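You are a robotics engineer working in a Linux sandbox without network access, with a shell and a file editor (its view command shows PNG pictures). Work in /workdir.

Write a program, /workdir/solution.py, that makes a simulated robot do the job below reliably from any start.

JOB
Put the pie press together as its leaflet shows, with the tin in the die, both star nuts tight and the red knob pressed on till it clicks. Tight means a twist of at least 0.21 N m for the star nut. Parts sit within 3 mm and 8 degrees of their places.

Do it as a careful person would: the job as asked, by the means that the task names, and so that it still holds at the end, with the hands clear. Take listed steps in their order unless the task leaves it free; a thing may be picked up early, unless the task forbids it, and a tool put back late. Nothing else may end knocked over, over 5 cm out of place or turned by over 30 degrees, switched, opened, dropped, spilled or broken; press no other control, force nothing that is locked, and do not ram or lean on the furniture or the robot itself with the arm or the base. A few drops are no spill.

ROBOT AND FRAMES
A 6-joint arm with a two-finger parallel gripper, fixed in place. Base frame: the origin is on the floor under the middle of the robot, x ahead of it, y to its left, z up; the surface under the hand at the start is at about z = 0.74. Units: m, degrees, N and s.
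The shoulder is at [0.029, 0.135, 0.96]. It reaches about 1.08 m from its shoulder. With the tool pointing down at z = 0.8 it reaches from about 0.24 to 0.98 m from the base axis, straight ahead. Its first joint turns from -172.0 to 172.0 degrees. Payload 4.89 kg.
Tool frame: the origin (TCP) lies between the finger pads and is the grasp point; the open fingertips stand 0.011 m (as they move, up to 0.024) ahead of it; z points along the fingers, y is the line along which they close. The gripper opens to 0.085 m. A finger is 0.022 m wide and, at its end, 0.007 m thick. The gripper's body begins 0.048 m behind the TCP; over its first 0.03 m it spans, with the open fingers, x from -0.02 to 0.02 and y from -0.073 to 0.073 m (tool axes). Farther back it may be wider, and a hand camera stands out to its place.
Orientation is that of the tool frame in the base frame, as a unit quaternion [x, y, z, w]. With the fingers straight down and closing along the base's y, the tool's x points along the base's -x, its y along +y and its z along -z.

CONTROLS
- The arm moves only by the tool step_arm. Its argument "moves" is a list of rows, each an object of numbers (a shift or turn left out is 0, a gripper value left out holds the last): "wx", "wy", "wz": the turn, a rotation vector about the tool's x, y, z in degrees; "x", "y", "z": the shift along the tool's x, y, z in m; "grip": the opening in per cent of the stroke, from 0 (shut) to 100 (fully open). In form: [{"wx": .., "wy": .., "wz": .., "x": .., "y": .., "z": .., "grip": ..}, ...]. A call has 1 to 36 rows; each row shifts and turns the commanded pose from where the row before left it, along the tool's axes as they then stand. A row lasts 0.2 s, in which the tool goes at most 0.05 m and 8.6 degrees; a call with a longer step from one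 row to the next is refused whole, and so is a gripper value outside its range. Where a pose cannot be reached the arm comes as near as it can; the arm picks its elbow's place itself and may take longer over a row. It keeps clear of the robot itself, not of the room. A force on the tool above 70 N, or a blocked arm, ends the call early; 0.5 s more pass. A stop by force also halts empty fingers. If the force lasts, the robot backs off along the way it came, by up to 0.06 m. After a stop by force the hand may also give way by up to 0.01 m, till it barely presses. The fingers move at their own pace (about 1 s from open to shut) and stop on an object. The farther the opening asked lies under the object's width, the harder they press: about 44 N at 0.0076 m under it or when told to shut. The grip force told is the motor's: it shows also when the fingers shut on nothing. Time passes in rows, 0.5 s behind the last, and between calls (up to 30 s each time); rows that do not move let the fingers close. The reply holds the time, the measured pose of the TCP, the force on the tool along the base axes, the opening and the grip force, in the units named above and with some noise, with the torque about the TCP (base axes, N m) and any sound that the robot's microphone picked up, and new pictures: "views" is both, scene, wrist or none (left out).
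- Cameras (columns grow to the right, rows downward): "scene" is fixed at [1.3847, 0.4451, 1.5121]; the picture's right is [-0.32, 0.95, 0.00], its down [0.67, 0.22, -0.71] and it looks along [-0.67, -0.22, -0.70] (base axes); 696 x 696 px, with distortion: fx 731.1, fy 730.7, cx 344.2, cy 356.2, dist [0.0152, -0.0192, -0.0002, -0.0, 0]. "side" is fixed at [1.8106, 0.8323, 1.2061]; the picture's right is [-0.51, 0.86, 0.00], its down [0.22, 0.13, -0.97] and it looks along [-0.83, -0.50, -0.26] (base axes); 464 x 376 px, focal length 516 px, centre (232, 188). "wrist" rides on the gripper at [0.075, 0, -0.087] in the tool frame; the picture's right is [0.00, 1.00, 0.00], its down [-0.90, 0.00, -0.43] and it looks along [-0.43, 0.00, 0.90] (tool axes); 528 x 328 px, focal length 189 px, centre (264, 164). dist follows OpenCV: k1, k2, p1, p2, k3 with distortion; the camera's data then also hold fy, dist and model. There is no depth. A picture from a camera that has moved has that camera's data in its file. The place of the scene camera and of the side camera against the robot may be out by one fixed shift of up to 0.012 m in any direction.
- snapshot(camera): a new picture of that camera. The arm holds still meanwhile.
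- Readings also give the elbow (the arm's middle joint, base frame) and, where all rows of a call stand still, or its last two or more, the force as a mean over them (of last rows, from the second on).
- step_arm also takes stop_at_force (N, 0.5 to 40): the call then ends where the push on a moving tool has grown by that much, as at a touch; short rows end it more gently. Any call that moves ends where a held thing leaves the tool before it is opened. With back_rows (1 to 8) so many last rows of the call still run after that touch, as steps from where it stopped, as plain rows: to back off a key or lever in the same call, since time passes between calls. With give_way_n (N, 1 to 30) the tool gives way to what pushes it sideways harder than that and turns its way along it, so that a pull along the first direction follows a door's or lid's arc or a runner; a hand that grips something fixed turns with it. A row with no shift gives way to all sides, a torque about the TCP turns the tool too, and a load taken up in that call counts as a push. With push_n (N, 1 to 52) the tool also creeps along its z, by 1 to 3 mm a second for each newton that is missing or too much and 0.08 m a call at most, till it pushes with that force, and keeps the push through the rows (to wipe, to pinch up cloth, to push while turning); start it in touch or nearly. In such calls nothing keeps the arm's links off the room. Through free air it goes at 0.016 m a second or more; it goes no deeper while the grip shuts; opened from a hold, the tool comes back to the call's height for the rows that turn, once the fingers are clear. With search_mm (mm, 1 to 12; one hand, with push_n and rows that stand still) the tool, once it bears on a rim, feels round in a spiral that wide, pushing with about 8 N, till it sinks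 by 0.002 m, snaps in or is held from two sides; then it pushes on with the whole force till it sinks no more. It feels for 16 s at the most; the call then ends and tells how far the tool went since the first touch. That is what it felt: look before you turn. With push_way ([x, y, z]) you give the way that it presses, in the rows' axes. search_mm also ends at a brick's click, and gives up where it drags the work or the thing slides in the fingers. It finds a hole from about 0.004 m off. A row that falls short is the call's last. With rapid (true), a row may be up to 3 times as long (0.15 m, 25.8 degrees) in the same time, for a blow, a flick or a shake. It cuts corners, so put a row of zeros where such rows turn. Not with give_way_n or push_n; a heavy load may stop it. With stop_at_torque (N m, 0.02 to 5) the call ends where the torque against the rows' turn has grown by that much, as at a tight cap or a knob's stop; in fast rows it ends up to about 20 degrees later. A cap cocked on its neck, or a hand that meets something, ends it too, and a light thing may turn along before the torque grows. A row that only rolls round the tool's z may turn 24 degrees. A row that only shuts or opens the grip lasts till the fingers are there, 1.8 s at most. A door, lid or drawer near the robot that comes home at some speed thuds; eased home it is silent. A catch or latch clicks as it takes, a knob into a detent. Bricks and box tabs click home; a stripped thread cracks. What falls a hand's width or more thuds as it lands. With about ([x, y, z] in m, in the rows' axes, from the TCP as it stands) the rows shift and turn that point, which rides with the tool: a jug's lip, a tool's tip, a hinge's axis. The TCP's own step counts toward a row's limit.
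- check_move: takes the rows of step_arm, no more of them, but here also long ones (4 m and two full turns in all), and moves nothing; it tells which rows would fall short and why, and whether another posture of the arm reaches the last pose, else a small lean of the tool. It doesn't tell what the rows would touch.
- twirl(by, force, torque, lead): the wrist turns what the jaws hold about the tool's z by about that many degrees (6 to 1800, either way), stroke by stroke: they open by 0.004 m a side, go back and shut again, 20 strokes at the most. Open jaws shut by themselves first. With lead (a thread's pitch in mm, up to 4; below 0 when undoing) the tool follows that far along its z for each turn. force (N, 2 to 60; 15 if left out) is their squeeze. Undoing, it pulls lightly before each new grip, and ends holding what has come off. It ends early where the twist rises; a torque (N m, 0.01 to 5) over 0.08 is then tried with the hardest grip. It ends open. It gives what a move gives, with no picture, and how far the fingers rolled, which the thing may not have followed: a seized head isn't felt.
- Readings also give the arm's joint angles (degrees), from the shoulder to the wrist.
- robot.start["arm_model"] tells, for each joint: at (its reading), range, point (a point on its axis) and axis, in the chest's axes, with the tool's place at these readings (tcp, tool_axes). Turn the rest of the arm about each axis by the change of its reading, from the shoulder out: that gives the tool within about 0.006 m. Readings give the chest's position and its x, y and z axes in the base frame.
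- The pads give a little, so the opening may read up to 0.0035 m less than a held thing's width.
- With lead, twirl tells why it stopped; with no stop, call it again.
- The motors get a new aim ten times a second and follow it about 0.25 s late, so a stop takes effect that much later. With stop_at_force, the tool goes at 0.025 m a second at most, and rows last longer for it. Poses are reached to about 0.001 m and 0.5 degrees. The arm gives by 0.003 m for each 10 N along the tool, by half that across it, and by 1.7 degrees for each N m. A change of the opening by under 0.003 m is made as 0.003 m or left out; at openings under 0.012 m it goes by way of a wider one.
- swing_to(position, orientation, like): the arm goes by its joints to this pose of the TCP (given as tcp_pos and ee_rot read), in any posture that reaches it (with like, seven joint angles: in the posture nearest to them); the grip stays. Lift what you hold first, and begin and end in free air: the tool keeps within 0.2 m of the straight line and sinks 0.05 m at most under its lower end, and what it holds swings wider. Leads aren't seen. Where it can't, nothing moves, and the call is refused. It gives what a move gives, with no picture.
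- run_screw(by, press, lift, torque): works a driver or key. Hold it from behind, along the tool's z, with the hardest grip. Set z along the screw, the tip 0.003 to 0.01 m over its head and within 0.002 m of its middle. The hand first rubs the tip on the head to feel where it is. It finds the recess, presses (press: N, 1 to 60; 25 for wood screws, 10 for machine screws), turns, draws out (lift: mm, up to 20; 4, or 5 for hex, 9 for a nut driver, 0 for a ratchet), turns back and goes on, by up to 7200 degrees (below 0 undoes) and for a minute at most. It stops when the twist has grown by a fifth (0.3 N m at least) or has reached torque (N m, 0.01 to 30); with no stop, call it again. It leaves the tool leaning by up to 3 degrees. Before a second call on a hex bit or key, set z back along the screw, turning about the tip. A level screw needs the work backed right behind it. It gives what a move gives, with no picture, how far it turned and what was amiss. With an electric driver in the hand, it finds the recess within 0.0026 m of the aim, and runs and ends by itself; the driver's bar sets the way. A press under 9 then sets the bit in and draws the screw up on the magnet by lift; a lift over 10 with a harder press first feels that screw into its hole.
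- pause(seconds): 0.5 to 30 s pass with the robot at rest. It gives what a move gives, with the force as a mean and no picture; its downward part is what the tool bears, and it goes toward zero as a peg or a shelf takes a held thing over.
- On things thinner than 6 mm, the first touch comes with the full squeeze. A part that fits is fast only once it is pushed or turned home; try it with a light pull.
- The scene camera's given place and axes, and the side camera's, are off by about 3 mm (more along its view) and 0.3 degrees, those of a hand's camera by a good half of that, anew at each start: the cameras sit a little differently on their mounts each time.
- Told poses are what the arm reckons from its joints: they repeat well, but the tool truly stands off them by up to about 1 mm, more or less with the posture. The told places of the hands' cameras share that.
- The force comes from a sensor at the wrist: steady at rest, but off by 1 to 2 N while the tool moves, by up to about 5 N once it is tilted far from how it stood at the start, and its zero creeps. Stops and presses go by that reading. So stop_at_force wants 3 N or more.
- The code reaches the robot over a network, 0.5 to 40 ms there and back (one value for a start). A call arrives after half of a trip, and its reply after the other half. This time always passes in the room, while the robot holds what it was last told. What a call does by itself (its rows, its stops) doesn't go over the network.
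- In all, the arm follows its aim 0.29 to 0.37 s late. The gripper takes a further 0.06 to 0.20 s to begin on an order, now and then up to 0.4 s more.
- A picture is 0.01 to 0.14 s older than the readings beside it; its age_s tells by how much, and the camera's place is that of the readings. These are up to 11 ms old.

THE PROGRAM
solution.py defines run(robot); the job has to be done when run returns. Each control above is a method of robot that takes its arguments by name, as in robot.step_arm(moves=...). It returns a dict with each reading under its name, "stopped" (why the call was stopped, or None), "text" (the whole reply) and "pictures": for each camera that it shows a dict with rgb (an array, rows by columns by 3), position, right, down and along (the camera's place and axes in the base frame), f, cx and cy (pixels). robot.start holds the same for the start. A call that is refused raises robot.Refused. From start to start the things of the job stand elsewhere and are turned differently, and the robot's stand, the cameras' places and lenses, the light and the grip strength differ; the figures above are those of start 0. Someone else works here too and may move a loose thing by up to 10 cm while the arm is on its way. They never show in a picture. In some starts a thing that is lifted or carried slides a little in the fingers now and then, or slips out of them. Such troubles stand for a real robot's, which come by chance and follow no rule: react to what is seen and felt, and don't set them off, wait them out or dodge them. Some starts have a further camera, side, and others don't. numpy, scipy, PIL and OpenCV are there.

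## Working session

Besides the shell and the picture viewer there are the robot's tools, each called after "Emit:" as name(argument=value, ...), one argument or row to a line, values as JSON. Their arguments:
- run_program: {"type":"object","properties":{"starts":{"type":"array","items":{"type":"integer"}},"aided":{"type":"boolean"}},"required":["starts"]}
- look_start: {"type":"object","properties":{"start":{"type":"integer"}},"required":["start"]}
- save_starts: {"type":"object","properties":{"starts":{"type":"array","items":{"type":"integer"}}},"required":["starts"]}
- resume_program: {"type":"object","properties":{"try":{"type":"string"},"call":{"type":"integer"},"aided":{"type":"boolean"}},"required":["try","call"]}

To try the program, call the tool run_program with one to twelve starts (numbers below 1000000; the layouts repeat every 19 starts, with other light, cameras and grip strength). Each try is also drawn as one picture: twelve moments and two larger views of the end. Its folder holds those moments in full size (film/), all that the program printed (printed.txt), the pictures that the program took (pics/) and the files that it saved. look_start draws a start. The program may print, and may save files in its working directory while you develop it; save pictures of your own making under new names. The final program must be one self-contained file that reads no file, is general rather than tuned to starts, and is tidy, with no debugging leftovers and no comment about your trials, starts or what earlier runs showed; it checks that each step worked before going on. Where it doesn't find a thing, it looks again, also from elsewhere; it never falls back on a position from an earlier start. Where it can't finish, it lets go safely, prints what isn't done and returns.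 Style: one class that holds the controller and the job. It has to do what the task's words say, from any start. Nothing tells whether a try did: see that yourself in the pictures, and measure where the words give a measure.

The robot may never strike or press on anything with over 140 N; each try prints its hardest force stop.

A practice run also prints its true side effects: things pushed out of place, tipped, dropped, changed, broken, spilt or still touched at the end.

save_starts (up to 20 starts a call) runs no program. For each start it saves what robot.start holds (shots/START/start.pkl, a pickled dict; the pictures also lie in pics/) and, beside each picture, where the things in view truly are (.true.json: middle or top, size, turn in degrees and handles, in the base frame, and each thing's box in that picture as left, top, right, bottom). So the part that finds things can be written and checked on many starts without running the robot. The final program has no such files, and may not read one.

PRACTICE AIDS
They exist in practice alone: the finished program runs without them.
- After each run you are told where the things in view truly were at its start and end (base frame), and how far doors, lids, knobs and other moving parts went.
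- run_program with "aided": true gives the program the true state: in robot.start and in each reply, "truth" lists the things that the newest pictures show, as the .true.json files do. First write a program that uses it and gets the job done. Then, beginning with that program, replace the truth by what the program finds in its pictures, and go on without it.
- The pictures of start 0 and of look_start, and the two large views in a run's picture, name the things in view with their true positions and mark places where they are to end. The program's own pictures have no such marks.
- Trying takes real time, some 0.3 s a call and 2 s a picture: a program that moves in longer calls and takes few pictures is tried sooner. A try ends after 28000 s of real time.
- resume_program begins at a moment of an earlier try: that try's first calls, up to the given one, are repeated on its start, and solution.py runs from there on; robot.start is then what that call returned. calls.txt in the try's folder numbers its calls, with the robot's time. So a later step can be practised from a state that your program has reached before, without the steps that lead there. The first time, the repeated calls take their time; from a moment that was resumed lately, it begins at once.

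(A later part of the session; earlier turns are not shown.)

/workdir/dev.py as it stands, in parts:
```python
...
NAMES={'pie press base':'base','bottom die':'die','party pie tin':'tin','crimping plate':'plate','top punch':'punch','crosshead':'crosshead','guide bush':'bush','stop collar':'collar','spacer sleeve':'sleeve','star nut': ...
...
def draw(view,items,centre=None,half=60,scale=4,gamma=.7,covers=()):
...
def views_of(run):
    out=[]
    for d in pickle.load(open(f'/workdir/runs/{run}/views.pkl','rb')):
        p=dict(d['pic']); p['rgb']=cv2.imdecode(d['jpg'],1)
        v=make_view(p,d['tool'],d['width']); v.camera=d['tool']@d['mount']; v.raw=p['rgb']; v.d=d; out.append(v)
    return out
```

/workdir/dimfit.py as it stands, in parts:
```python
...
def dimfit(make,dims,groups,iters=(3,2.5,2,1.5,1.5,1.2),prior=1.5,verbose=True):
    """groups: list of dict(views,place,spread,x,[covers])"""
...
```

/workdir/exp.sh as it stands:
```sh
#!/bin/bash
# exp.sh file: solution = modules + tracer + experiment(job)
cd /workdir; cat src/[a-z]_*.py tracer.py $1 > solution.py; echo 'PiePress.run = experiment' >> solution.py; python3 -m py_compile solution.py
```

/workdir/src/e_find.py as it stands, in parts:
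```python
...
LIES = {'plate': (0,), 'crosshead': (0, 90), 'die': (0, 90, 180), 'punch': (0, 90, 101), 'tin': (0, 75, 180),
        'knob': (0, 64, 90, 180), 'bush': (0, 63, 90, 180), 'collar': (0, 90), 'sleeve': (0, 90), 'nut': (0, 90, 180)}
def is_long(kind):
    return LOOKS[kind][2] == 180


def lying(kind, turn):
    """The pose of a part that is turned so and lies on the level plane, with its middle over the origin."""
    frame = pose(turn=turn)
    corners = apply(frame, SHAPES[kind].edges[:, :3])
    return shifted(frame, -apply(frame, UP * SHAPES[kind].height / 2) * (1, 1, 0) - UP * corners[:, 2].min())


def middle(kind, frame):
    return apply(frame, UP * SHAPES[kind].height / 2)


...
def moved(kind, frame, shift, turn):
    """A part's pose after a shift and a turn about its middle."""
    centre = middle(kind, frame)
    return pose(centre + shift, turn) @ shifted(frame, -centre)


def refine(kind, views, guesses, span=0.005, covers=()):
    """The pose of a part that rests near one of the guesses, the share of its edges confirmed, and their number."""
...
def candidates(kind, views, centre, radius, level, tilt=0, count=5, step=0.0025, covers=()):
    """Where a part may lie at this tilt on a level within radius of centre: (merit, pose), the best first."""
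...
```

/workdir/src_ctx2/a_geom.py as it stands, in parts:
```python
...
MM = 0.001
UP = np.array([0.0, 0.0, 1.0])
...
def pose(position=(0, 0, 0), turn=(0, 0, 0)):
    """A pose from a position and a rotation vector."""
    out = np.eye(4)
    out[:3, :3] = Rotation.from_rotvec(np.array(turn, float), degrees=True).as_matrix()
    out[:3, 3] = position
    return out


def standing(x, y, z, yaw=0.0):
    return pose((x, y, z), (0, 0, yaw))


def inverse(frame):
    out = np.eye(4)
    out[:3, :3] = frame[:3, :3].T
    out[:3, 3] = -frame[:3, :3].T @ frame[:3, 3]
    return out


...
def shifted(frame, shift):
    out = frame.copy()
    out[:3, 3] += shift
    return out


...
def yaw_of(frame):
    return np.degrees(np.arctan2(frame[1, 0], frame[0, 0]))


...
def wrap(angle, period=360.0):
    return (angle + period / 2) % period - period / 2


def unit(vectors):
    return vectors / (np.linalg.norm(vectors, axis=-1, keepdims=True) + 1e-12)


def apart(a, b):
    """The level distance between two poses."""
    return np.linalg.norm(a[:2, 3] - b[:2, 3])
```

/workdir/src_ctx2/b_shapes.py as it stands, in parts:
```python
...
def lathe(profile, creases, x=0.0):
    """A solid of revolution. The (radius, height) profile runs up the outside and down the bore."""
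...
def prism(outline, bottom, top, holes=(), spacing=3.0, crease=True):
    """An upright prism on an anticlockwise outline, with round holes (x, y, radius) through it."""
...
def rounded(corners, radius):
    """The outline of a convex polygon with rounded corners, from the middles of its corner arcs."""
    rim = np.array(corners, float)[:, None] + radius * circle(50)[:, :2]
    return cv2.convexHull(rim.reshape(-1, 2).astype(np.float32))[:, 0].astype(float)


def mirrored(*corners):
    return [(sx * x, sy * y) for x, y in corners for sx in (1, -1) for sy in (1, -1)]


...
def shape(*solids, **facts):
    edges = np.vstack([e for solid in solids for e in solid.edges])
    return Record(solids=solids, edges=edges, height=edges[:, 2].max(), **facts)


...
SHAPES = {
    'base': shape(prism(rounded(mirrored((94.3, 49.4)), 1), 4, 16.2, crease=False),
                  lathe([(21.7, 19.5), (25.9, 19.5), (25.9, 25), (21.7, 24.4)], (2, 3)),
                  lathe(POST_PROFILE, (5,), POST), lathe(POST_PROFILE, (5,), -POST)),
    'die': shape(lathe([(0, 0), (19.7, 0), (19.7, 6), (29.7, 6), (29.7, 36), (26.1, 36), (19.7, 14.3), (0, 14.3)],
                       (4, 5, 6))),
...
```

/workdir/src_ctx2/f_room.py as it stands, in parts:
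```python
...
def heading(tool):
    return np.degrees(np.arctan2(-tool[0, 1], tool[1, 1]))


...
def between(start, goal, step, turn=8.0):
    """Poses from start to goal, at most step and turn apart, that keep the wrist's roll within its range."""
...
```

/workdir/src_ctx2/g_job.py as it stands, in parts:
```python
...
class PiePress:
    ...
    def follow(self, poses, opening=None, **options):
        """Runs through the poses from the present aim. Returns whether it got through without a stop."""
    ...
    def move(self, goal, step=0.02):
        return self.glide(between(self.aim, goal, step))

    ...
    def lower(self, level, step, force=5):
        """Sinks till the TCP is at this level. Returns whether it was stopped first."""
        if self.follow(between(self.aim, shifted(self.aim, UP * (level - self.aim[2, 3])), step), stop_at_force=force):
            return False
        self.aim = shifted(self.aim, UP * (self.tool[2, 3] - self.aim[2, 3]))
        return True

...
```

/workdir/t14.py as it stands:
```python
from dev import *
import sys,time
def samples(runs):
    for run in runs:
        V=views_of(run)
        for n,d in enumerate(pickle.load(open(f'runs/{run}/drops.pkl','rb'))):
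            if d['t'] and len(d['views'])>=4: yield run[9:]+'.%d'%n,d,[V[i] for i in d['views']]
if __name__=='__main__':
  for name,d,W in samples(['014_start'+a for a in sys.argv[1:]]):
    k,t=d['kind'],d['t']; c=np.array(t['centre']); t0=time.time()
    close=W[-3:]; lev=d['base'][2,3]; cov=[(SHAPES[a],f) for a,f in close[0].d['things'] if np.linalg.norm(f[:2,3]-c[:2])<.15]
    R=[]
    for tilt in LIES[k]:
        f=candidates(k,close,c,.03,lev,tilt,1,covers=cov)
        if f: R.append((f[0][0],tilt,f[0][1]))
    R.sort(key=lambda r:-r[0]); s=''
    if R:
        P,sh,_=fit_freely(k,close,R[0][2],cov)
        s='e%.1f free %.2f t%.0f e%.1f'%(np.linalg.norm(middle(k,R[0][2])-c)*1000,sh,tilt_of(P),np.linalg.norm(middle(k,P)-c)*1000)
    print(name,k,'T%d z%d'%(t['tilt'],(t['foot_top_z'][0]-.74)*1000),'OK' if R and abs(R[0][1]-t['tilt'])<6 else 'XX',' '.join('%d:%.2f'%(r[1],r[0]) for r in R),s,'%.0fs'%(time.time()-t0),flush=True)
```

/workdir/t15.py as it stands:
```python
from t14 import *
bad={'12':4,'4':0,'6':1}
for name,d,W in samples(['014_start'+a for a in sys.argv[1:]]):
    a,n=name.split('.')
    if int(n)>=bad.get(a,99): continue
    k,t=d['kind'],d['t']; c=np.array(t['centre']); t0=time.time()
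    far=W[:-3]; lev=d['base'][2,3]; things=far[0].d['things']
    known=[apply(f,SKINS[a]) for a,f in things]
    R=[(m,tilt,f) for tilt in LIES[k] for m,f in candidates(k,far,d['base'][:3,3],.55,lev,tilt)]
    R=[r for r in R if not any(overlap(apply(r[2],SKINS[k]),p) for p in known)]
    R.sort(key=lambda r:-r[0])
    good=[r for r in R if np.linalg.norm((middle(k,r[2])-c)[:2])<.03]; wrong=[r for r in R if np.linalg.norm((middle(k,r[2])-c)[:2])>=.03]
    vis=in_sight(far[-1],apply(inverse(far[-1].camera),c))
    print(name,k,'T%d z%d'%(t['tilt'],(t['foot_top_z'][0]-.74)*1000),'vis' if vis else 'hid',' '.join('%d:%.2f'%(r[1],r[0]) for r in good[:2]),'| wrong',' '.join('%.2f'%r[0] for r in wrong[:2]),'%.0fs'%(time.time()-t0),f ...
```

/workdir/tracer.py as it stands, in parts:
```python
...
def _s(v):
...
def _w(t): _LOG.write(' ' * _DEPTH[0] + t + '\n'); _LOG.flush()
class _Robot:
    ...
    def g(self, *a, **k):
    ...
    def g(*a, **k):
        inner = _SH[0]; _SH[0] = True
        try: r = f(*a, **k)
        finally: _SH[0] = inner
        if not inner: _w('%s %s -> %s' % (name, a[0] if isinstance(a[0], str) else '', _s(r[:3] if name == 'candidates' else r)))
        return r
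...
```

View /workdir/v/a.png

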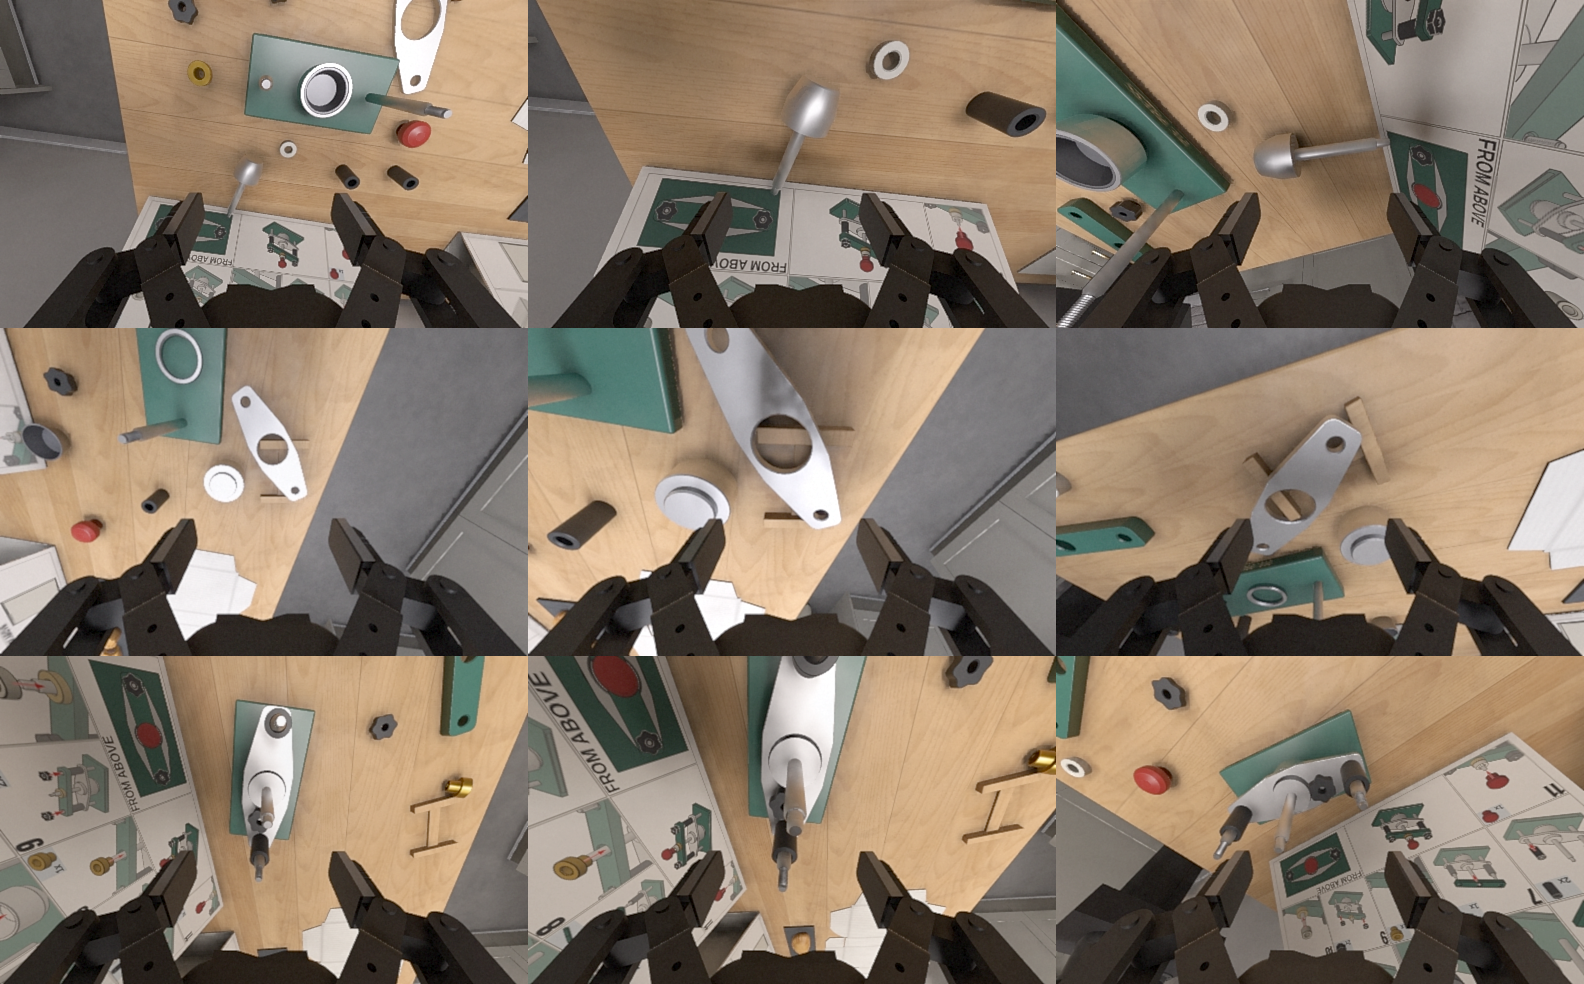

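```bash
cd /workdir
cat > t17.py <<'E'
from dev import *
import collections
R=collections.defaultdict(list)
for run in ['013_start%d'%i for i in (4,6,7,10,12,13,16,18)]+['012_start0','012_start2','012_start3']:
    V=views_of(run)
    for i,v in enumerate(V):
        if v.d['held'] and not V[i-1].d['held'] and i>3:
            k,h=v.d['held']; g=V[i-1]; P=g.tool@h; T=g.tool
            cov=[(SHAPES[a],f) for a,f in g.d['things'] if .01<apart(f,P)<.2]
            tr=[t for t in V[i-3].d['truth'] or [] if NAMES.get(t['name'])==k and np.hypot(*(P[:2,3]-t['centre'][:2]))<.01]
            bt=[t for t in V[8].d['truth'] if t['name']=='pie press base']
            if not tr: continue
            ax=unit(T[:3,0]*(1,1,0)); ay=T[:3,1]; c=np.array(tr[0]['centre']); row=[]
            for W in ([V[i-3]],[V[i-2]],[g],[V[i-3],V[i-2],g]):
                Q,s,n=refine(k,W,[P],.002,cov); row+=[(Q[:3,3]-c)@ax*1000,s]
                if W==[g]: y=(Q[:3,3]-T[:3,3])@ay*1000; yaw=wrap(yaw_of(Q)-heading(T),180)
            R[k].append(row+[y,yaw if is_long(k) else 0])
print('kind: x err hover,low,grip,all (mean/sd); shares; y in hand; yaw in hand')
for k,r in R.items():
    r=np.array(r); f=lambda a:'%.2f/%.2f'%(a.mean(),a.std())
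    print(k,len(r),*[f(r[:,j]) for j in (0,2,4,6)],'|',*['%.2f(%.2f)'%(r[:,j].mean(),r[:,j].min()) for j in (1,3,5)],'|',f(r[:,8]),f(r[:,9]))
E
python3 t17.py
```

```text
Traceback (most recent call last):
  File "/workdir/t17.py", line 16, in <module>
    if W==[g]: y=(Q[:3,3]-T[:3,3])@ay*1000; yaw=wrap(yaw_of(Q)-heading(T),180)
       ^^^^^^
ValueError: The truth value of an array with more than one element is ambiguous. Use a.any() or a.all()
```

```bash
cd /workdir && sed -i 's/if W==\[g\]/if W[0] is g/' t17.py && python3 t17.py
```

```text
kind: x err hover,low,grip,all (mean/sd); shares; y in hand; yaw in hand
die 11 -0.07/0.49 -0.05/0.77 0.04/0.80 -0.04/0.62 | 0.85(0.80) 0.77(0.69) 0.76(0.66) | -0.01/0.12 0.00/0.00
tin 11 0.51/0.28 0.12/0.57 0.17/0.50 0.35/0.41 | 0.70(0.58) 0.57(0.46) 0.56(0.46) | -0.00/0.13 0.00/0.00
plate 11 -0.12/0.54 -0.38/0.51 -0.45/0.66 -0.30/0.54 | 0.79(0.73) 0.67(0.56) 0.68(0.58) | -0.03/0.35 -0.01/0.29
punch 12 0.29/0.35 0.08/0.33 0.03/0.33 0.13/0.33 | 0.75(0.60) 0.77(0.67) 0.73(0.65) | 0.04/0.24 0.00/0.00
sleeve 22 -0.15/0.58 -0.28/0.81 -0.31/0.77 -0.22/0.66 | 0.85(0.77) 0.76(0.62) 0.75(0.61) | -0.04/0.12 0.00/0.00
crosshead 11 -0.34/0.76 -0.15/0.58 -0.16/0.56 -0.24/0.57 | 0.71(0.68) 0.68(0.53) 0.68(0.51) | -0.03/0.15 -0.05/0.09
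bush 11 -0.07/0.46 -0.18/0.40 -0.15/0.46 -0.15/0.45 | 0.82(0.77) 0.75(0.69) 0.72(0.64) | -0.03/0.18 0.00/0.00
nut 22 -0.05/0.50 -0.11/0.46 -0.07/0.49 -0.11/0.46 | 0.78(0.71) 0.70(0.59) 0.65(0.55) | -0.05/0.13 0.00/0.00
collar 11 0.09/0.34 0.07/0.38 0.05/0.47 0.08/0.36 | 0.80(0.76) 0.69(0.63) 0.66(0.59) | 0.01/0.08 0.00/0.00
knob 11 0.09/0.66 -0.09/0.65 -0.07/0.67 0.00/0.65 | 0.89(0.83) 0.75(0.71) 0.68(0.63) | 0.14/0.23 0.00/0.00
```

```bash
cd /workdir && cat dimfit.py | head -40; cat > t18.py <<'E'
from dev import *
def picks(runs,kind):
    for run in runs:
        V=views_of(run)
        for i,v in enumerate(V):
            if v.d['held'] and not V[i-1].d['held'] and i>3 and v.d['held'][0]==kind:
                yield V[i-3:i+3],V[i-1].tool@v.d['held'][1],v.d['held'][1]
if __name__=='__main__':
  rows=[]
  for k,half in (('tin',65),('plate',130)):
    ims=[]
    for W,P,h in picks(['013_start10','013_start6'],k):
        for v,Q in ((W[2],P),(W[3],W[3].tool@h)):
            ims.append(cv2.resize(draw(v,[(SHAPES[k],Q)],middle(k,Q)+(v.camera[:3,3]-Q[:3,3])*[.3,.3,0]*(k=='plate'),half=half,scale=3),(390,390),interpolation=cv2.INTER_AREA))
    rows.append(np.hstack(ims[-4:]))
  cv2.imwrite('v/a.png',np.vstack(rows))
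E
python3 t18.py
```

```text
from dev import *
from scipy.spatial import cKDTree
def dimfit(make,dims,groups,iters=(3,2.5,2,1.5,1.5,1.2),prior=1.5,verbose=True):
    """groups: list of dict(views,place,spread,x,[covers])"""
    keys=list(dims); d=np.array([dims[k] for k in keys],float); d0=d.copy()
    off=np.cumsum([len(keys)]+[len(g['spread']) for g in groups]); N=off[-1]
    for g in groups: g.setdefault('x',np.zeros(len(g['spread'])))
    for reach in iters:
        m=make(Record(**dict(zip(keys,d)))); ms=[make(Record(**dict(zip(keys,d+0.08*np.eye(len(d))[k])))) for k in range(len(d))]
        J=[];r=[];w=[]
        for gi,g in enumerate(groups):
            sp=np.array(g['spread'])
            for v in g['views']:
                P=g['place'](g['x'],v); pts,px,n=outline_in(v,m,P,g.get('covers',()))
                if len(pts)<6: continue
                o,c=find_edges(v,px,n,reach); j=np.zeros((len(pts),N)); eye=inverse(P)[:3,3]
                for k,mk in enumerate(ms):
                    q,_=visible_edges(mk,eye); dist,ix=cKDTree(q).query(pts)
                    j[:,k]=((project(v,apply(P,q[ix]))-px)*n).sum(1)/0.08*prior; c=c*(dist<.0012)*(np.abs(j[:,k])<4*prior)
                for k,s in enumerate(np.diag(sp*.01)):
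                    j[:,off[gi]+k]=((project(v,apply(g['place'](g['x']+s,v),pts))-px)*n).sum(1)*100
                J.append(j);r.append(-o);w.append(c*g.get('weight',1))
        J=np.vstack(J);r=np.concatenate(r);w=np.concatenate(w)
        y=np.concatenate([(d-d0)/prior]+[g['x']/np.array(g['spread']) for g in groups])
        for s in (.6,.4,.3,.3):
            ww=w/(1+(r/(s*reach))**2)**2; H=J.T@(J*ww[:,None])+np.eye(N)
            st=np.linalg.solve(H,-J.T@(ww*r)-y); y+=st; r=r+J@st
        d=d0+y[:len(d)]*prior
        for gi,g in enumerate(groups): g['x']=y[off[gi]:off[gi+1]]*g['spread']
    sd=np.sqrt(np.diag(np.linalg.inv(H)))[:len(d)]*prior
    if verbose: print(' '.join(f'{k}={a:.2f}({s:.2f})' for k,a,s in zip(keys,d,sd)),'share',np.mean(np.minimum(w/.5,1)*np.exp(-.5*(r/.7)**2)).round(3))
    return make(Record(**dict(zip(keys,d))))
```

View /workdir/v/a.png

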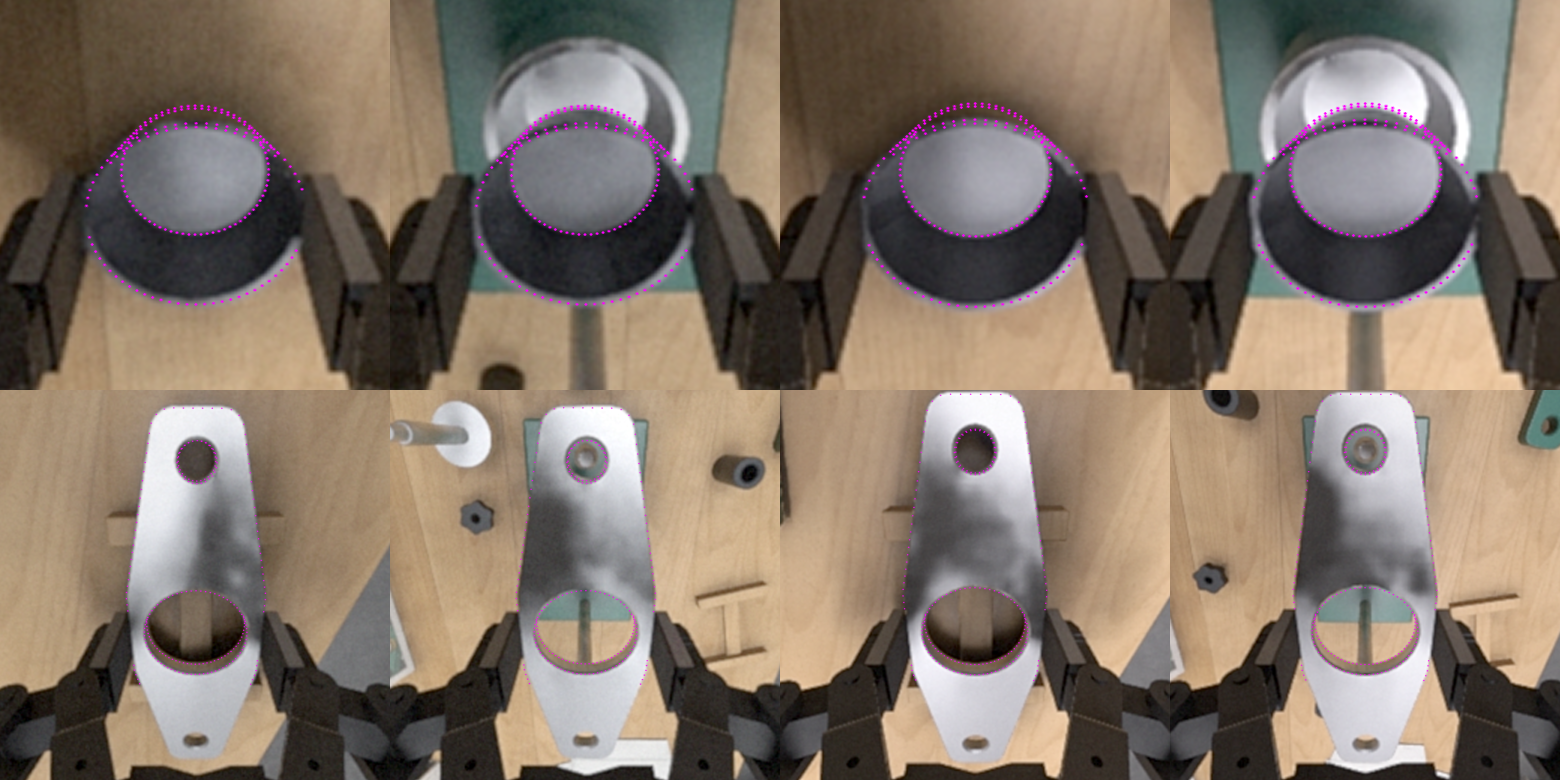

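```bash
cd /workdir && cat > t19.py <<'E'
from t18 import *
from dimfit import dimfit
runs=['013_start%d'%i for i in (4,6,7,10,12,13,16,18)]
def groups(kind):
    G=[]
    for W,P,h in picks(runs,kind):
        G.append(dict(views=W[:3],place=lambda x,v,P=P:inverse(v.camera)@P@standing(x[0],x[1],x[3],x[2]),spread=[.002,.002,1 if is_long(kind) else .01,.0003]))
        G.append(dict(views=W[3:4],place=lambda x,v,h=h:inverse(v.camera)@v.tool@h@standing(x[0],x[1],x[3],x[2]),spread=[.0005,.0005,.3 if is_long(kind) else .01,.0003]))
    return G
G=groups('tin')
m=dimfit(lambda d:shape(lathe([(0,0),(d.rb,0),(d.rt,d.h),(d.ri,d.h),(d.rf,d.zf),(0,d.zf)],(2,4))),dict(rb=18.8,rt=25.2,h=20.7,ri=24.2,rf=18.6,zf=1),G)
print(np.round(np.mean([g['x'] for g in G[::2]],0)*1000,2))
G=groups('plate')
m=dimfit(lambda d:shape(prism(rounded(mirrored((d.a,d.b),(d.c,d.e)),7),0,d.h,[(0,0,d.R),(d.p,0,d.r),(-d.p,0,d.r)])),dict(a=80.9,b=8.3,c=20,e=21.9,h=7.9,R=22.85,p=72,r=6.75),G)
print(np.round(np.mean([g['x'] for g in G[::2]],0)*1000,2))
E
python3 t19.py; grep -n "^ *screw\|stop_at\|orque" runs/013_start4/log.txt | tail -22 | cut -c1-250
```

```text
rb=18.17(0.13) rt=24.64(0.05) h=20.34(0.19) ri=24.56(0.07) rf=18.74(0.04) zf=1.43(0.21) share 0.669
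[-0.23 -0.24 -0.    0.04]
a=80.20(0.08) b=7.96(0.04) c=19.71(0.28) e=21.38(0.05) h=9.24(0.07) R=23.04(0.03) p=71.37(0.06) r=6.99(0.03) share 0.766
[-0.19  0.31 13.37 -0.07]
430:  #189 t374 st15,orque=0.13 <535.7 145.2 896.8 h-161.1 l0.3> F(-0.5 0.3 3.6) M(-0.05 -0.05 0.04) w32.0 g20 
434:  #193 t384 st15,orque=0.13 <535.4 145.1 895.5 h-160.8 l0.2> F(-0.1 0.2 0.3) M(-0.07 -0.02 0.04) w32.0 g20 
438:  #197 t396 st15,orque=0.12 <535.6 145.2 893.7 h-160.9 l0.2> F(-0.1 0.7 0.3) M(-0.11 0.00 0.04) w31.7 g21 
442:  #201 t406 st15,orque=0.12 <535.4 145.2 892.7 h-160.9 l0.2> F(-1.0 0.4 3.2) M(-0.04 -0.12 0.06) w31.2 g21 
446:  #205 t416 st15,orque=0.1 <535.6 145.3 890.8 h-160.8 l0.2> F(-0.3 -0.6 0.7) M(0.06 -0.02 0.03) w31.2 g16 
450:  #209 t425 st14,orque=0.12 <535.7 145.3 889.5 h-146.6 l0.2> F(-1.3 0.1 3.2) M(-0.01 -0.15 0.04) w32.0 g17 
463: screw nut 1930 23 0.15 0.004
472:  #219 t447 st15,orque=0.13 <677.6 167.8 896.5 h-159.3 l0.1> F(-5.0 0.6 2.4) M(-0.14 -0.12 0.07) w31.2 g19 
476:  #223 t457 st15,orque=0.11 <678.5 168.2 894.5 h-159.0 l0.4> F(0.1 3.2 0.4) M(-0.19 -0.16 0.04) w31.2 g20 
480:  #227 t468 st15,orque=0.14 <678.2 167.9 893.7 h-159.3 l0.4> F(0.6 2.6 2.3) M(-0.06 -0.01 0.05) w31.7 g17 
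484:  #231 t479 st15,orque=0.14 <678.0 167.8 892.0 h-159.3 l0.2> F(-1.2 0.0 2.3) M(-0.05 -0.02 0.05) w32.0 g20 
488:  #235 t489 st15,orque=0.12 <678.0 167.8 890.3 h-159.0 l0.1> F(-1.4 0.3 0.1) M(-0.04 -0.12 0.05) w32.0 g20 
492:  #239 t499 st14,orque=0.12 <678.2 168.0 888.6 h-144.7 l0.2> F(-3.3 3.6 0.5) M(-0.15 -0.16 0.04) w31.7 g21 
505: screw nut 1000 4 0.36 0.009
514:  #249 t525 st36,orque=0.31 <676.7 167.3 890.2 h25.1 l0.3> F(-6.6 -1.3 0.2) M(-0.21 0.05 0.04) w32.0 g36 
515:  #250 t533 st36,orque=0.32 <678.2 168.7 889.8 h-114.9 l0.3> F(-2.2 3.4 0.4) M(-0.05 0.10 0.07) w32.0 g36 
516:  #251 t536 st11,orque=0.29 <678.5 168.1 889.6 h-158.9 l0.2> F(1.3 3.5 0.3) M(-0.11 -0.10 0.14) w32.0 g35 
520:  #255 t548 st36,orque=0.33 <678.0 167.1 890.4 h115.0 l0.3> F(-0.7 0.9 0.3) M(-0.07 -0.09 -0.05) w30.7 g40 stopped in row 14: the torque grew by the amount asked; the commanded pose is now the measured one
533: screw nut 1000 4 0.36 0.009
541:  #264 t568 st36,orque=0.32 <535.5 145.5 890.3 h72.6 l0.1> F(-0.1 0.8 0.7) M(-0.01 -0.01 -0.14) w30.7 g42 stopped in row 26: the torque grew by the amount asked; the commanded pose is now the measured one
554: screw nut 1000 4 0.36 0.009
562:  #273 t581 st36,orque=0.28 <678.0 167.7 889.9 h164.8 l0.3> F(-1.6 -0.9 0.7) M(0.21 -0.17 -0.16) w31.7 g42 stopped in row 2: the torque grew by the amount asked; the commanded pose is now the measured one
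```

```bash
cd /workdir && sed -i "s/'tin': shape(lathe(.*/'tin': shape(lathe([(0, 0), (18.4, 0), (24.8, 20.4), (24.5, 20.4), (18.6, 1.4), (0, 1.4)], (2, 4))),/" src/b_shapes.py && awk '/^fit_part plate/,/^fit_part punch/' runs/013_start4/log.txt | grep -A9 " insert" | cut -c1-200
cat > x3.py <<'E'
def experiment(j):
    r = j.robot; home = j.tool.copy()
    def tr(tag):
        o = r.step_arm(moves=[{}], views='wrist')
        _w(tag + str([(t['centre'], t['yaw'], t['tilt']) for t in o['truth'] if t['name'] in ('crimping plate', 'pie press base')]))
    seat = home[2, 3] - 0.0892
    def go(off):
        j.move(shifted(home, UP * .004), .004); j.move(home @ standing(off[0] * MM, off[1] * MM, 0.010, off[2]), .004)
    def back():
        j.aim = j.tool; j.move(shifted(j.aim, UP * (home[2, 3] - j.aim[2, 3])), .004)
    for off in ((1.8, 0, 0), (0, 1.8, 0), (0, 0, 1.4), (1.5, -1, 1)):
        _w('ADMIT %s' % (off,)); go(off)
        for _ in range(5):
            if not j.lower(seat + .02, .0015, 4): break
            zero = r.pause(seconds=.5)
            j.follow([shifted(j.aim, -UP * .0014)] * 4)
            f = np.array(j.reading['ft_force']); m = j.reading['moment'][2]
            j.follow([shifted(j.aim, UP * .004)] * 4)
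            f -= j.reading['ft_force']; m -= j.reading['moment'][2]
            n = np.linalg.norm(f[:2]) + abs(m) / .072
            _w('f %s m %.2f' % (_s(f), m))
            j.aim = shifted(pose(turn=(0, 0, np.degrees(m / .072 / n * .0008 / .072))) @ shifted(j.aim, -j.aim[:3, 3]), j.aim[:3, 3] + f * (1, 1, 0) / n * .0008)
        tr('after '); back()
    for off in ((1.8, 0, 0), (0, 1.8, 0), (0, 0, 1.4)):
        _w('GIVE %s' % (off,)); go(off)
        try: j.follow(between(j.aim, shifted(j.aim, -UP * .045), .0015), give_way_n=2)
        except r.Refused as e: _w(str(e))
        tr('after '); back()
E
./exp.sh x3.py
```

```text
 insert <0.0 0.0 54.8 y0.0 t0.0>
  travel <607.3 156.6 920.8 h8.8 l0.2>
   #59 t115 st12 <606.6 156.5 920.7 h8.9 l0.3> F(-0.5 0.5 -1.2) M(-0.09 -0.05 0.01) w58.0 g26 
  V24 #60 <607.1 156.7 921.1 h9.0 l0.2> <606.2 156.6 899.9 y9.3 t0.2>[('plate', [0.606, 0.157, 0.905], 0.9, -171.0, 0)]
  fit  -> ([-0.00011, -1e-05, 0.00019, 0.1828] 0.6988 243)
  fit  -> ([0.00068, 5e-05, 0.00024, -1.632] 0.6746 243)
  #61 t117 st4 <607.2 156.7 905.5 h8.9 l0.3> F(-0.6 0.2 -0.3) M(-0.04 -0.08 0.01) w58.0 g25 
  #62 t125 st36,force=5 <607.5 156.9 851.8 h8.9 l0.3> F(-0.3 0.2 -0.7) M(-0.03 -0.03 0.01) w58.0 g25 
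  #63 t131 st27,force=5 <607.5 157.4 815.7 h8.9 l0.3> F(-0.2 0.3 1.2) M(-0.01 -0.02 0.02) w58.0 g25 stopped in row 27: FORCE, as far along as the tool got
  V25 #64 <607.5 157.4 815.7 h9.0 l0.2> <606.6 157.3 794.5 y9.3 t0.1>[('plate', [0.607, 0.157, 0.799], 0.795, -171.0, 0)]
```

Emit:
resume_program(
  try="013_start4",
  call=61,
  aided=true,
)

```text
start 4: the program ran to its end; ended at 292 s after 111 calls; force stops 0; side effects: press plate is still touched; picture: runs/015_start4/film.png
truly, at the start (base frame, m): pie press base middle [0.607, 0.157, 0.81], turned -171.0 degrees; bottom die middle [0.782, 0.173, 0.758], turned -31.0 degrees; party pie tin middle [0.871, -0.011, 0.751], turned 43.0 degrees; crimping plate middle [0.758, 0.323, 0.756], turned -180.0 degrees; top punch middle [0.435, 0.078, 0.802], turned 61.0 degrees; crosshead middle [0.466, 0.341, 0.748], turned -178.0 degrees; guide bush middle [0.441, 0.257, 0.751], turned -31.0 degrees; stop collar middle [0.514, 0.277, 0.746], turned -86.0 degrees; spacer sleeve middle [0.792, -0.018, 0.761], turned -17.0 degrees; spacer sleeve middle [0.701, 0.012, 0.761], turned -85.0 degrees; star nut middle [0.598, 0.293, 0.748], turned 42.0 degrees; star nut middle [0.593, 0.035, 0.748], turned 69.0 degrees; palm knob middle [0.52, 0.013, 0.757], turned -179.0 degrees; plate rest middle [0.758, 0.323, 0.746], turned -180.0 degrees
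truly, at the end (base frame, m): pie press base middle [0.607, 0.157, 0.81], turned -171.0 degrees; bottom die middle [0.607, 0.157, 0.777], turned -38.0 degrees; party pie tin middle [0.608, 0.156, 0.784], turned 65.0 degrees; crimping plate middle [0.607, 0.157, 0.889], turned -171.0 degrees; top punch middle [0.435, 0.078, 0.802], turned 61.0 degrees; crosshead middle [0.466, 0.341, 0.748], turned -178.0 degrees; guide bush middle [0.441, 0.257, 0.751], turned -31.0 degrees; stop collar middle [0.514, 0.277, 0.746], turned -86.0 degrees; spacer sleeve middle [0.792, -0.018, 0.761], turned -17.0 degrees; spacer sleeve middle [0.701, 0.012, 0.761], turned -85.0 degrees; star nut middle [0.598, 0.293, 0.748], turned 42.0 degrees; star nut middle [0.593, 0.035, 0.748], turned 69.0 degrees; palm knob middle [0.52, 0.013, 0.757], turned -179.0 degrees; plate rest middle [0.758, 0.323, 0.746], turned -180.0 degrees; pie press leaflet middle [0.56, -0.158, 0.873], turned 179.0 degrees; white pastry box lid flap middle [0.912, 0.235, 0.741], turned to 0.0 degrees (shut 90.0, open 0.0)
truly, parts that move: white pastry box lid flap turns from 90 (shut) to 0 (open) degrees: 0 at the start, 0 to 0 on the way, 0 at the end; white pastry box lid turns from 90 (shut) to 0 (open) degrees: 0 at the start, 0 to 0 on the way, 0 at the end; white pastry box left lid wing turns from 90 (shut) to 0 (open) degrees: 0 at the start, 0 to 0 on the way, 0 at the end; white pastry box right lid wing turns from 90 (shut) to 0 (open) degrees: 0 at the start, 0 to 0 on the way, 0 at the end
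```

```bash
cd /workdir && grep -v "pa <\|st[345] <.*h.* F(-\?0\.[0-9] -\?0\.[0-9] -[01]" runs/015_start4/log.txt | sed 's/stopped in //; s/, as far along as the tool got//' | cut -c1-170
```

```text
ADMIT (1.8, 0, 0)
#1 t118 st2 <607.4 156.8 909.3 h8.9 l0.3> F(-0.7 0.6 -1.1) M(-0.08 -0.09 -0.01) w58.0 g25 
#3 t123 st36,force=4 <606.3 156.9 879.1 h8.9 l0.4> F(1.4 0.9 -0.7) M(-0.11 -0.13 -0.01) w58.0 g25 row 14: FORCE
#5 t126 st4 <606.3 156.7 878.7 h9.1 l0.5> F(3.0 0.6 1.4) M(0.00 -0.24 -0.02) w58.0 g25 
f [3.5, -0.4, 2.6] m -0.01
#7 t128 st31,force=4 <606.5 156.4 878.4 h8.9 l0.5> F(1.1 0.9 0.1) M(-0.07 0.03 -0.01) w58.0 g25 row 4: FORCE
#9 t131 st4 <605.8 156.5 879.2 h9.1 l0.6> F(3.3 1.1 1.7) M(0.00 -0.03 0.00) w58.0 g25 
f [5.4, 0.9, 1.7] m -0.01
#11 t134 st30,force=4 <605.6 156.8 879.6 h8.9 l0.4> F(1.4 0.6 -0.3) M(-0.08 0.01 -0.01) w58.0 g25 row 4: FORCE
#13 t136 st4 <606.2 156.5 878.7 h8.9 l0.5> F(2.5 1.5 0.2) M(-0.14 -0.03 -0.01) w58.0 g26 
f [4.0, 0.9, 0.7] m -0.02
#15 t139 st31,force=4 <606.3 156.1 879.2 h9.1 l0.4> F(1.8 1.2 -1.0) M(-0.07 -0.13 0.02) w58.0 g25 row 5: FORCE
#17 t141 st4 <606.3 156.4 878.9 h8.9 l0.7> F(3.3 0.5 1.5) M(-0.03 -0.22 -0.03) w58.0 g25 
f [4.3, -0.1, 2.4] m -0.02
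#19 t144 st31,force=4 <606.1 156.4 879.6 h8.9 l0.4> F(0.9 0.5 -0.6) M(-0.07 0.01 0.01) w58.0 g25 row 4: FORCE
#21 t146 st4 <606.3 156.7 878.6 h8.9 l0.6> F(1.4 0.8 0.6) M(-0.06 -0.24 0.02) w58.0 g25 
f [2.3, 0.5, 1.5] m 0.03
after [([0.607, 0.157, 0.81], -171.0, 0), ([0.605, 0.157, 0.865], -171.0, 0)]
#24 t150 st6 <605.2 156.4 905.6 h8.9 l0.4> F(-0.1 0.9 -1.0) M(-0.14 0.00 0.00) w58.0 g26 
ADMIT (0, 1.8, 0)
#25 t151 st2 <606.9 157.0 909.1 h8.8 l0.4> F(0.2 0.5 -1.2) M(-0.10 0.04 -0.01) w58.0 g25 
#27 t156 st36,force=4 <607.4 157.6 877.4 h8.8 l0.5> F(-0.3 -0.3 -0.9) M(-0.07 -0.01 0.03) w58.0 g25 row 14: FORCE
#29 t159 st4 <607.6 157.6 877.0 h8.8 l0.3> F(-0.5 -3.0 1.2) M(-0.14 0.05 0.05) w58.0 g26 
f [-0.3, -3.2, 2.4] m 0.05
#31 t162 st30,force=4 <607.6 157.7 877.0 h8.7 l0.2> F(-0.4 0.5 -1.1) M(-0.11 -0.05 0.00) w58.0 g26 row 5: FORCE
#33 t164 st4 <607.4 157.7 876.8 h8.8 l0.3> F(0.9 -2.8 1.4) M(-0.19 0.05 0.04) w58.0 g25 
f [1.0, -3.5, 2.0] m 0.07
#35 t167 st29,force=4 <607.4 157.5 876.3 h8.8 l0.4> F(0.3 0.2 -0.5) M(-0.09 0.03 -0.01) w58.0 g25 row 5: FORCE
#37 t169 st4 <607.7 157.6 875.8 h8.8 l0.5> F(-0.3 -2.3 0.9) M(-0.21 0.10 0.04) w58.0 g24 
#38 t171 st4 <607.3 158.3 877.9 h8.5 l0.5> F(0.4 -2.0 -2.2) M(-0.10 -0.04 -0.17) w58.0 g25 
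f [-0.8, -0.1, 3.1] m 0.21
#39 t172 st29,force=4 <607.4 157.6 875.1 h8.9 l0.3> F(-0.3 0.1 -1.6) M(-0.12 -0.04 0.03) w58.0 g25 row 5: FORCE
#41 t175 st4 <607.3 157.6 874.8 h9.1 l0.6> F(0.9 -3.3 -0.3) M(-0.13 -0.02 0.03) w58.0 g26 
#42 t176 st4 <607.3 157.9 877.7 h8.5 l0.3> F(-0.0 -2.1 -1.2) M(-0.12 0.03 -0.17) w58.0 g25 
f [1.4, -1.1, 1.1] m 0.20
#43 t177 st28,force=4 <607.5 157.5 876.2 h8.9 l0.3> F(-0.4 -0.4 0.1) M(-0.12 0.00 0.06) w58.0 g25 row 4: FORCE
#45 t180 st4 <607.7 157.6 876.0 h8.9 l0.3> F(0.1 -2.5 1.1) M(-0.20 0.10 0.06) w58.0 g25 
#46 t181 st4 <607.3 157.9 878.0 h8.5 l0.3> F(1.5 -2.4 -2.1) M(-0.06 -0.03 -0.18) w58.0 g25 
f [-1.2, -0.1, 3.3] m 0.24
after [([0.607, 0.157, 0.81], -171.0, 0), ([0.607, 0.158, 0.862], -171.0, 1)]
#48 t184 st7 <607.0 158.3 906.1 h8.8 l0.3> F(-0.4 0.0 -1.0) M(0.00 -0.04 -0.01) w58.0 g26 
ADMIT (0, 0, 1.4)
#49 t185 st1 <606.6 157.3 909.8 h8.8 l0.3> F(-0.3 0.8 -1.4) M(-0.12 -0.02 -0.01) w58.0 g26 
#51 t190 st36,force=4 <607.4 157.3 875.4 h8.1 l0.4> F(0.2 0.9 -1.3) M(-0.08 -0.04 0.19) w58.0 g25 row 16: FORCE
#53 t192 st4 <607.3 157.0 875.3 h8.3 l0.1> F(1.2 -0.8 2.7) M(-0.13 0.14 0.33) w58.0 g25 
f [1.0, -1.7, 4.6] m 0.26
#55 t195 st28,force=4 <607.4 157.1 874.8 h7.9 l0.2> F(0.0 0.8 -1.5) M(-0.04 -0.04 0.22) w58.0 g26 row 5: FORCE
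#57 t198 st4 <607.6 157.2 874.2 h8.0 l0.0> F(-0.5 0.1 1.2) M(-0.11 0.00 0.27) w58.0 g25 
#58 t199 st4 <607.2 157.7 877.7 h7.7 l0.2> F(0.6 1.4 -1.6) M(-0.07 -0.05 0.06) w58.0 g25 
f [-0.2, -1.6, 2.9] m 0.21
#59 t201 st28,force=4 <607.6 157.1 874.1 h7.8 l0.2> F(-0.2 0.8 -1.1) M(-0.06 0.01 0.12) w58.0 g26 row 5: FORCE
#61 t203 st4 <607.5 157.3 873.4 h8.0 l0.0> F(1.0 -0.6 1.6) M(-0.04 0.10 0.23) w58.0 g25 
#62 t205 st4 <607.3 157.5 875.9 h7.6 l0.2> F(0.2 1.4 -1.6) M(-0.09 -0.03 0.02) w58.0 g26 
f [0.7, -1.4, 3.2] m 0.21
#63 t206 st28,force=4 <607.2 157.4 872.7 h8.0 l0.1> F(-0.2 0.4 -1.0) M(-0.08 -0.03 0.05) w58.0 g25 row 5: FORCE
#65 t209 st4 <607.6 157.2 872.0 h8.1 l0.3> F(0.4 -0.6 0.4) M(-0.09 0.04 0.12) w58.0 g25 
#66 t210 st4 <607.5 157.6 874.7 h7.9 l0.1> F(3.4 0.8 -3.0) M(-0.05 -0.05 -0.02) w58.0 g25 
f [-2.9, -1.5, 3.5] m 0.14
#67 t212 st27,force=4 <607.3 157.3 871.6 h8.0 l0.1> F(0.6 0.3 -1.6) M(0.00 -0.03 0.09) w58.0 g25 row 5: FORCE
#69 t214 st4 <607.6 157.1 871.2 h8.1 l0.3> F(0.9 -0.4 1.6) M(-0.06 0.06 0.32) w58.0 g25 
#70 t216 st4 <607.5 157.6 873.2 h7.6 l0.0> F(3.1 0.7 -1.9) M(0.02 -0.05 0.05) w58.0 g25 
f [-2.3, -1.0, 3.5] m 0.27
after [([0.607, 0.157, 0.81], -171.0, 0), ([0.607, 0.158, 0.857], -172.0, 5)]
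#72 t219 st9 <607.0 157.5 906.4 h7.6 l0.1> F(-0.2 0.1 -1.7) M(-0.03 0.00 0.01) w58.0 g25 
ADMIT (1.5, -1, 1)
#73 t220 st1 <606.6 156.7 910.1 h9.1 l0.5> F(-0.6 0.5 -1.4) M(-0.08 -0.08 0.00) w58.0 g25 
#75 t224 st36,force=4 <606.1 156.2 883.0 h8.4 l0.6> F(0.7 0.4 -0.8) M(-0.06 0.06 0.01) w58.0 g26 row 11: FORCE
#77 t226 st4 <606.7 156.1 882.4 h8.1 l0.5> F(1.1 2.2 0.9) M(0.02 -0.21 0.13) w58.0 g25 
#78 t228 st4 <605.6 155.5 885.8 h8.1 l0.4> F(-0.3 1.1 -1.2) M(-0.16 -0.05 0.00) w58.0 g25 
f [1.9, 1.3, 2.2] m 0.13
#79 t229 st33,force=4 <606.2 156.3 881.2 h8.4 l0.7> F(-0.9 0.1 -1.4) M(-0.02 -0.12 0.00) w58.0 g26 row 6: FORCE
#81 t232 st4 <606.2 156.2 881.0 h8.4 l0.7> F(0.7 2.1 0.9) M(0.07 -0.26 0.15) w58.0 g25 
f [1.1, 2.2, 2.0] m 0.16
#83 t235 st32,force=4 <606.6 155.7 880.0 h8.3 l0.4> F(0.4 1.1 -0.3) M(0.02 -0.09 0.08) w58.0 g25 row 6: FORCE
#85 t237 st4 <606.0 156.3 879.0 h8.1 l0.5> F(0.9 1.2 0.5) M(0.07 -0.16 0.09) w58.0 g25 
f [1.4, 0.9, 1.9] m 0.09
#87 t240 st31,force=4 <606.7 156.2 878.0 h8.1 l0.3> F(-0.4 -0.2 -0.7) M(0.03 -0.11 0.00) w58.0 g26 row 6: FORCE
#89 t243 st4 <606.8 156.1 877.5 h8.3 l0.5> F(2.8 2.2 1.0) M(-0.02 -0.18 0.05) w58.0 g25 
f [2.9, 1.5, 2.4] m 0.05
#91 t245 st30,force=4 <606.5 155.5 879.1 h8.1 l0.3> F(-0.6 0.7 -0.9) M(-0.09 -0.08 0.01) w58.0 g25 row 4: FORCE
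#93 t248 st4 <606.4 156.1 878.1 h8.1 l0.3> F(1.9 1.3 1.1) M(-0.09 0.09 0.00) w58.0 g25 
f [2.2, 0.7, 2.8] m -0.01
after [([0.607, 0.157, 0.81], -171.0, 0), ([0.605, 0.156, 0.865], -172.0, 1)]
#96 t252 st7 <605.6 155.6 906.1 h8.1 l0.3> F(-1.0 0.1 -1.5) M(-0.05 -0.13 -0.01) w58.0 g26 
GIVE (1.8, 0, 0)
#97 t253 st2 <607.1 156.5 909.8 h8.6 l0.3> F(-0.3 0.2 -1.6) M(-0.04 -0.01 -0.01) w58.0 g26 
#99 t261 st31,way_n=2 <607.0 156.8 849.8 h8.8 l0.5> F(-0.4 0.4 -0.6) M(-0.08 -0.03 0.03) w58.0 g25 
after [([0.607, 0.157, 0.81], -171.0, 0), ([0.607, 0.157, 0.833], -171.0, 2)]
#101 t266 st14 <606.1 157.0 905.6 h8.8 l0.5> F(-0.6 0.9 -1.3) M(-0.14 -0.07 -0.01) w58.0 g25 
GIVE (0, 1.8, 0)
#102 t266 st1 <606.2 157.0 909.7 h8.8 l0.5> F(-0.6 0.3 -1.2) M(-0.07 -0.06 0.00) w58.0 g25 
#104 t274 st31,way_n=2 <607.5 157.0 848.9 h8.9 l0.5> F(-0.7 0.4 -1.0) M(-0.10 -0.05 0.02) w58.0 g25 
after [([0.607, 0.157, 0.81], -171.0, 0), ([0.607, 0.157, 0.833], -171.0, 1)]
#106 t279 st15 <607.2 157.3 905.9 h9.1 l0.4> F(-0.8 0.5 -1.2) M(-0.07 -0.10 -0.01) w58.0 g25 
GIVE (0, 0, 1.4)
#107 t280 st1 <606.4 157.5 909.3 h8.9 l0.2> F(-0.5 0.4 -1.0) M(-0.07 -0.04 0.00) w58.0 g25 
#109 t288 st31,way_n=2 <607.2 156.7 849.3 h8.3 l0.0> F(-0.6 0.4 -0.4) M(-0.07 -0.08 0.02) w58.0 g25 
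after [([0.607, 0.157, 0.81], -171.0, 0), ([0.607, 0.157, 0.833], -171.0, 1)]
#111 t292 st14 <606.9 156.6 905.3 h8.3 l0.0> F(-0.7 0.0 -1.3) M(0.00 -0.08 0.00) w58.0 g26 
END real 212 s
```

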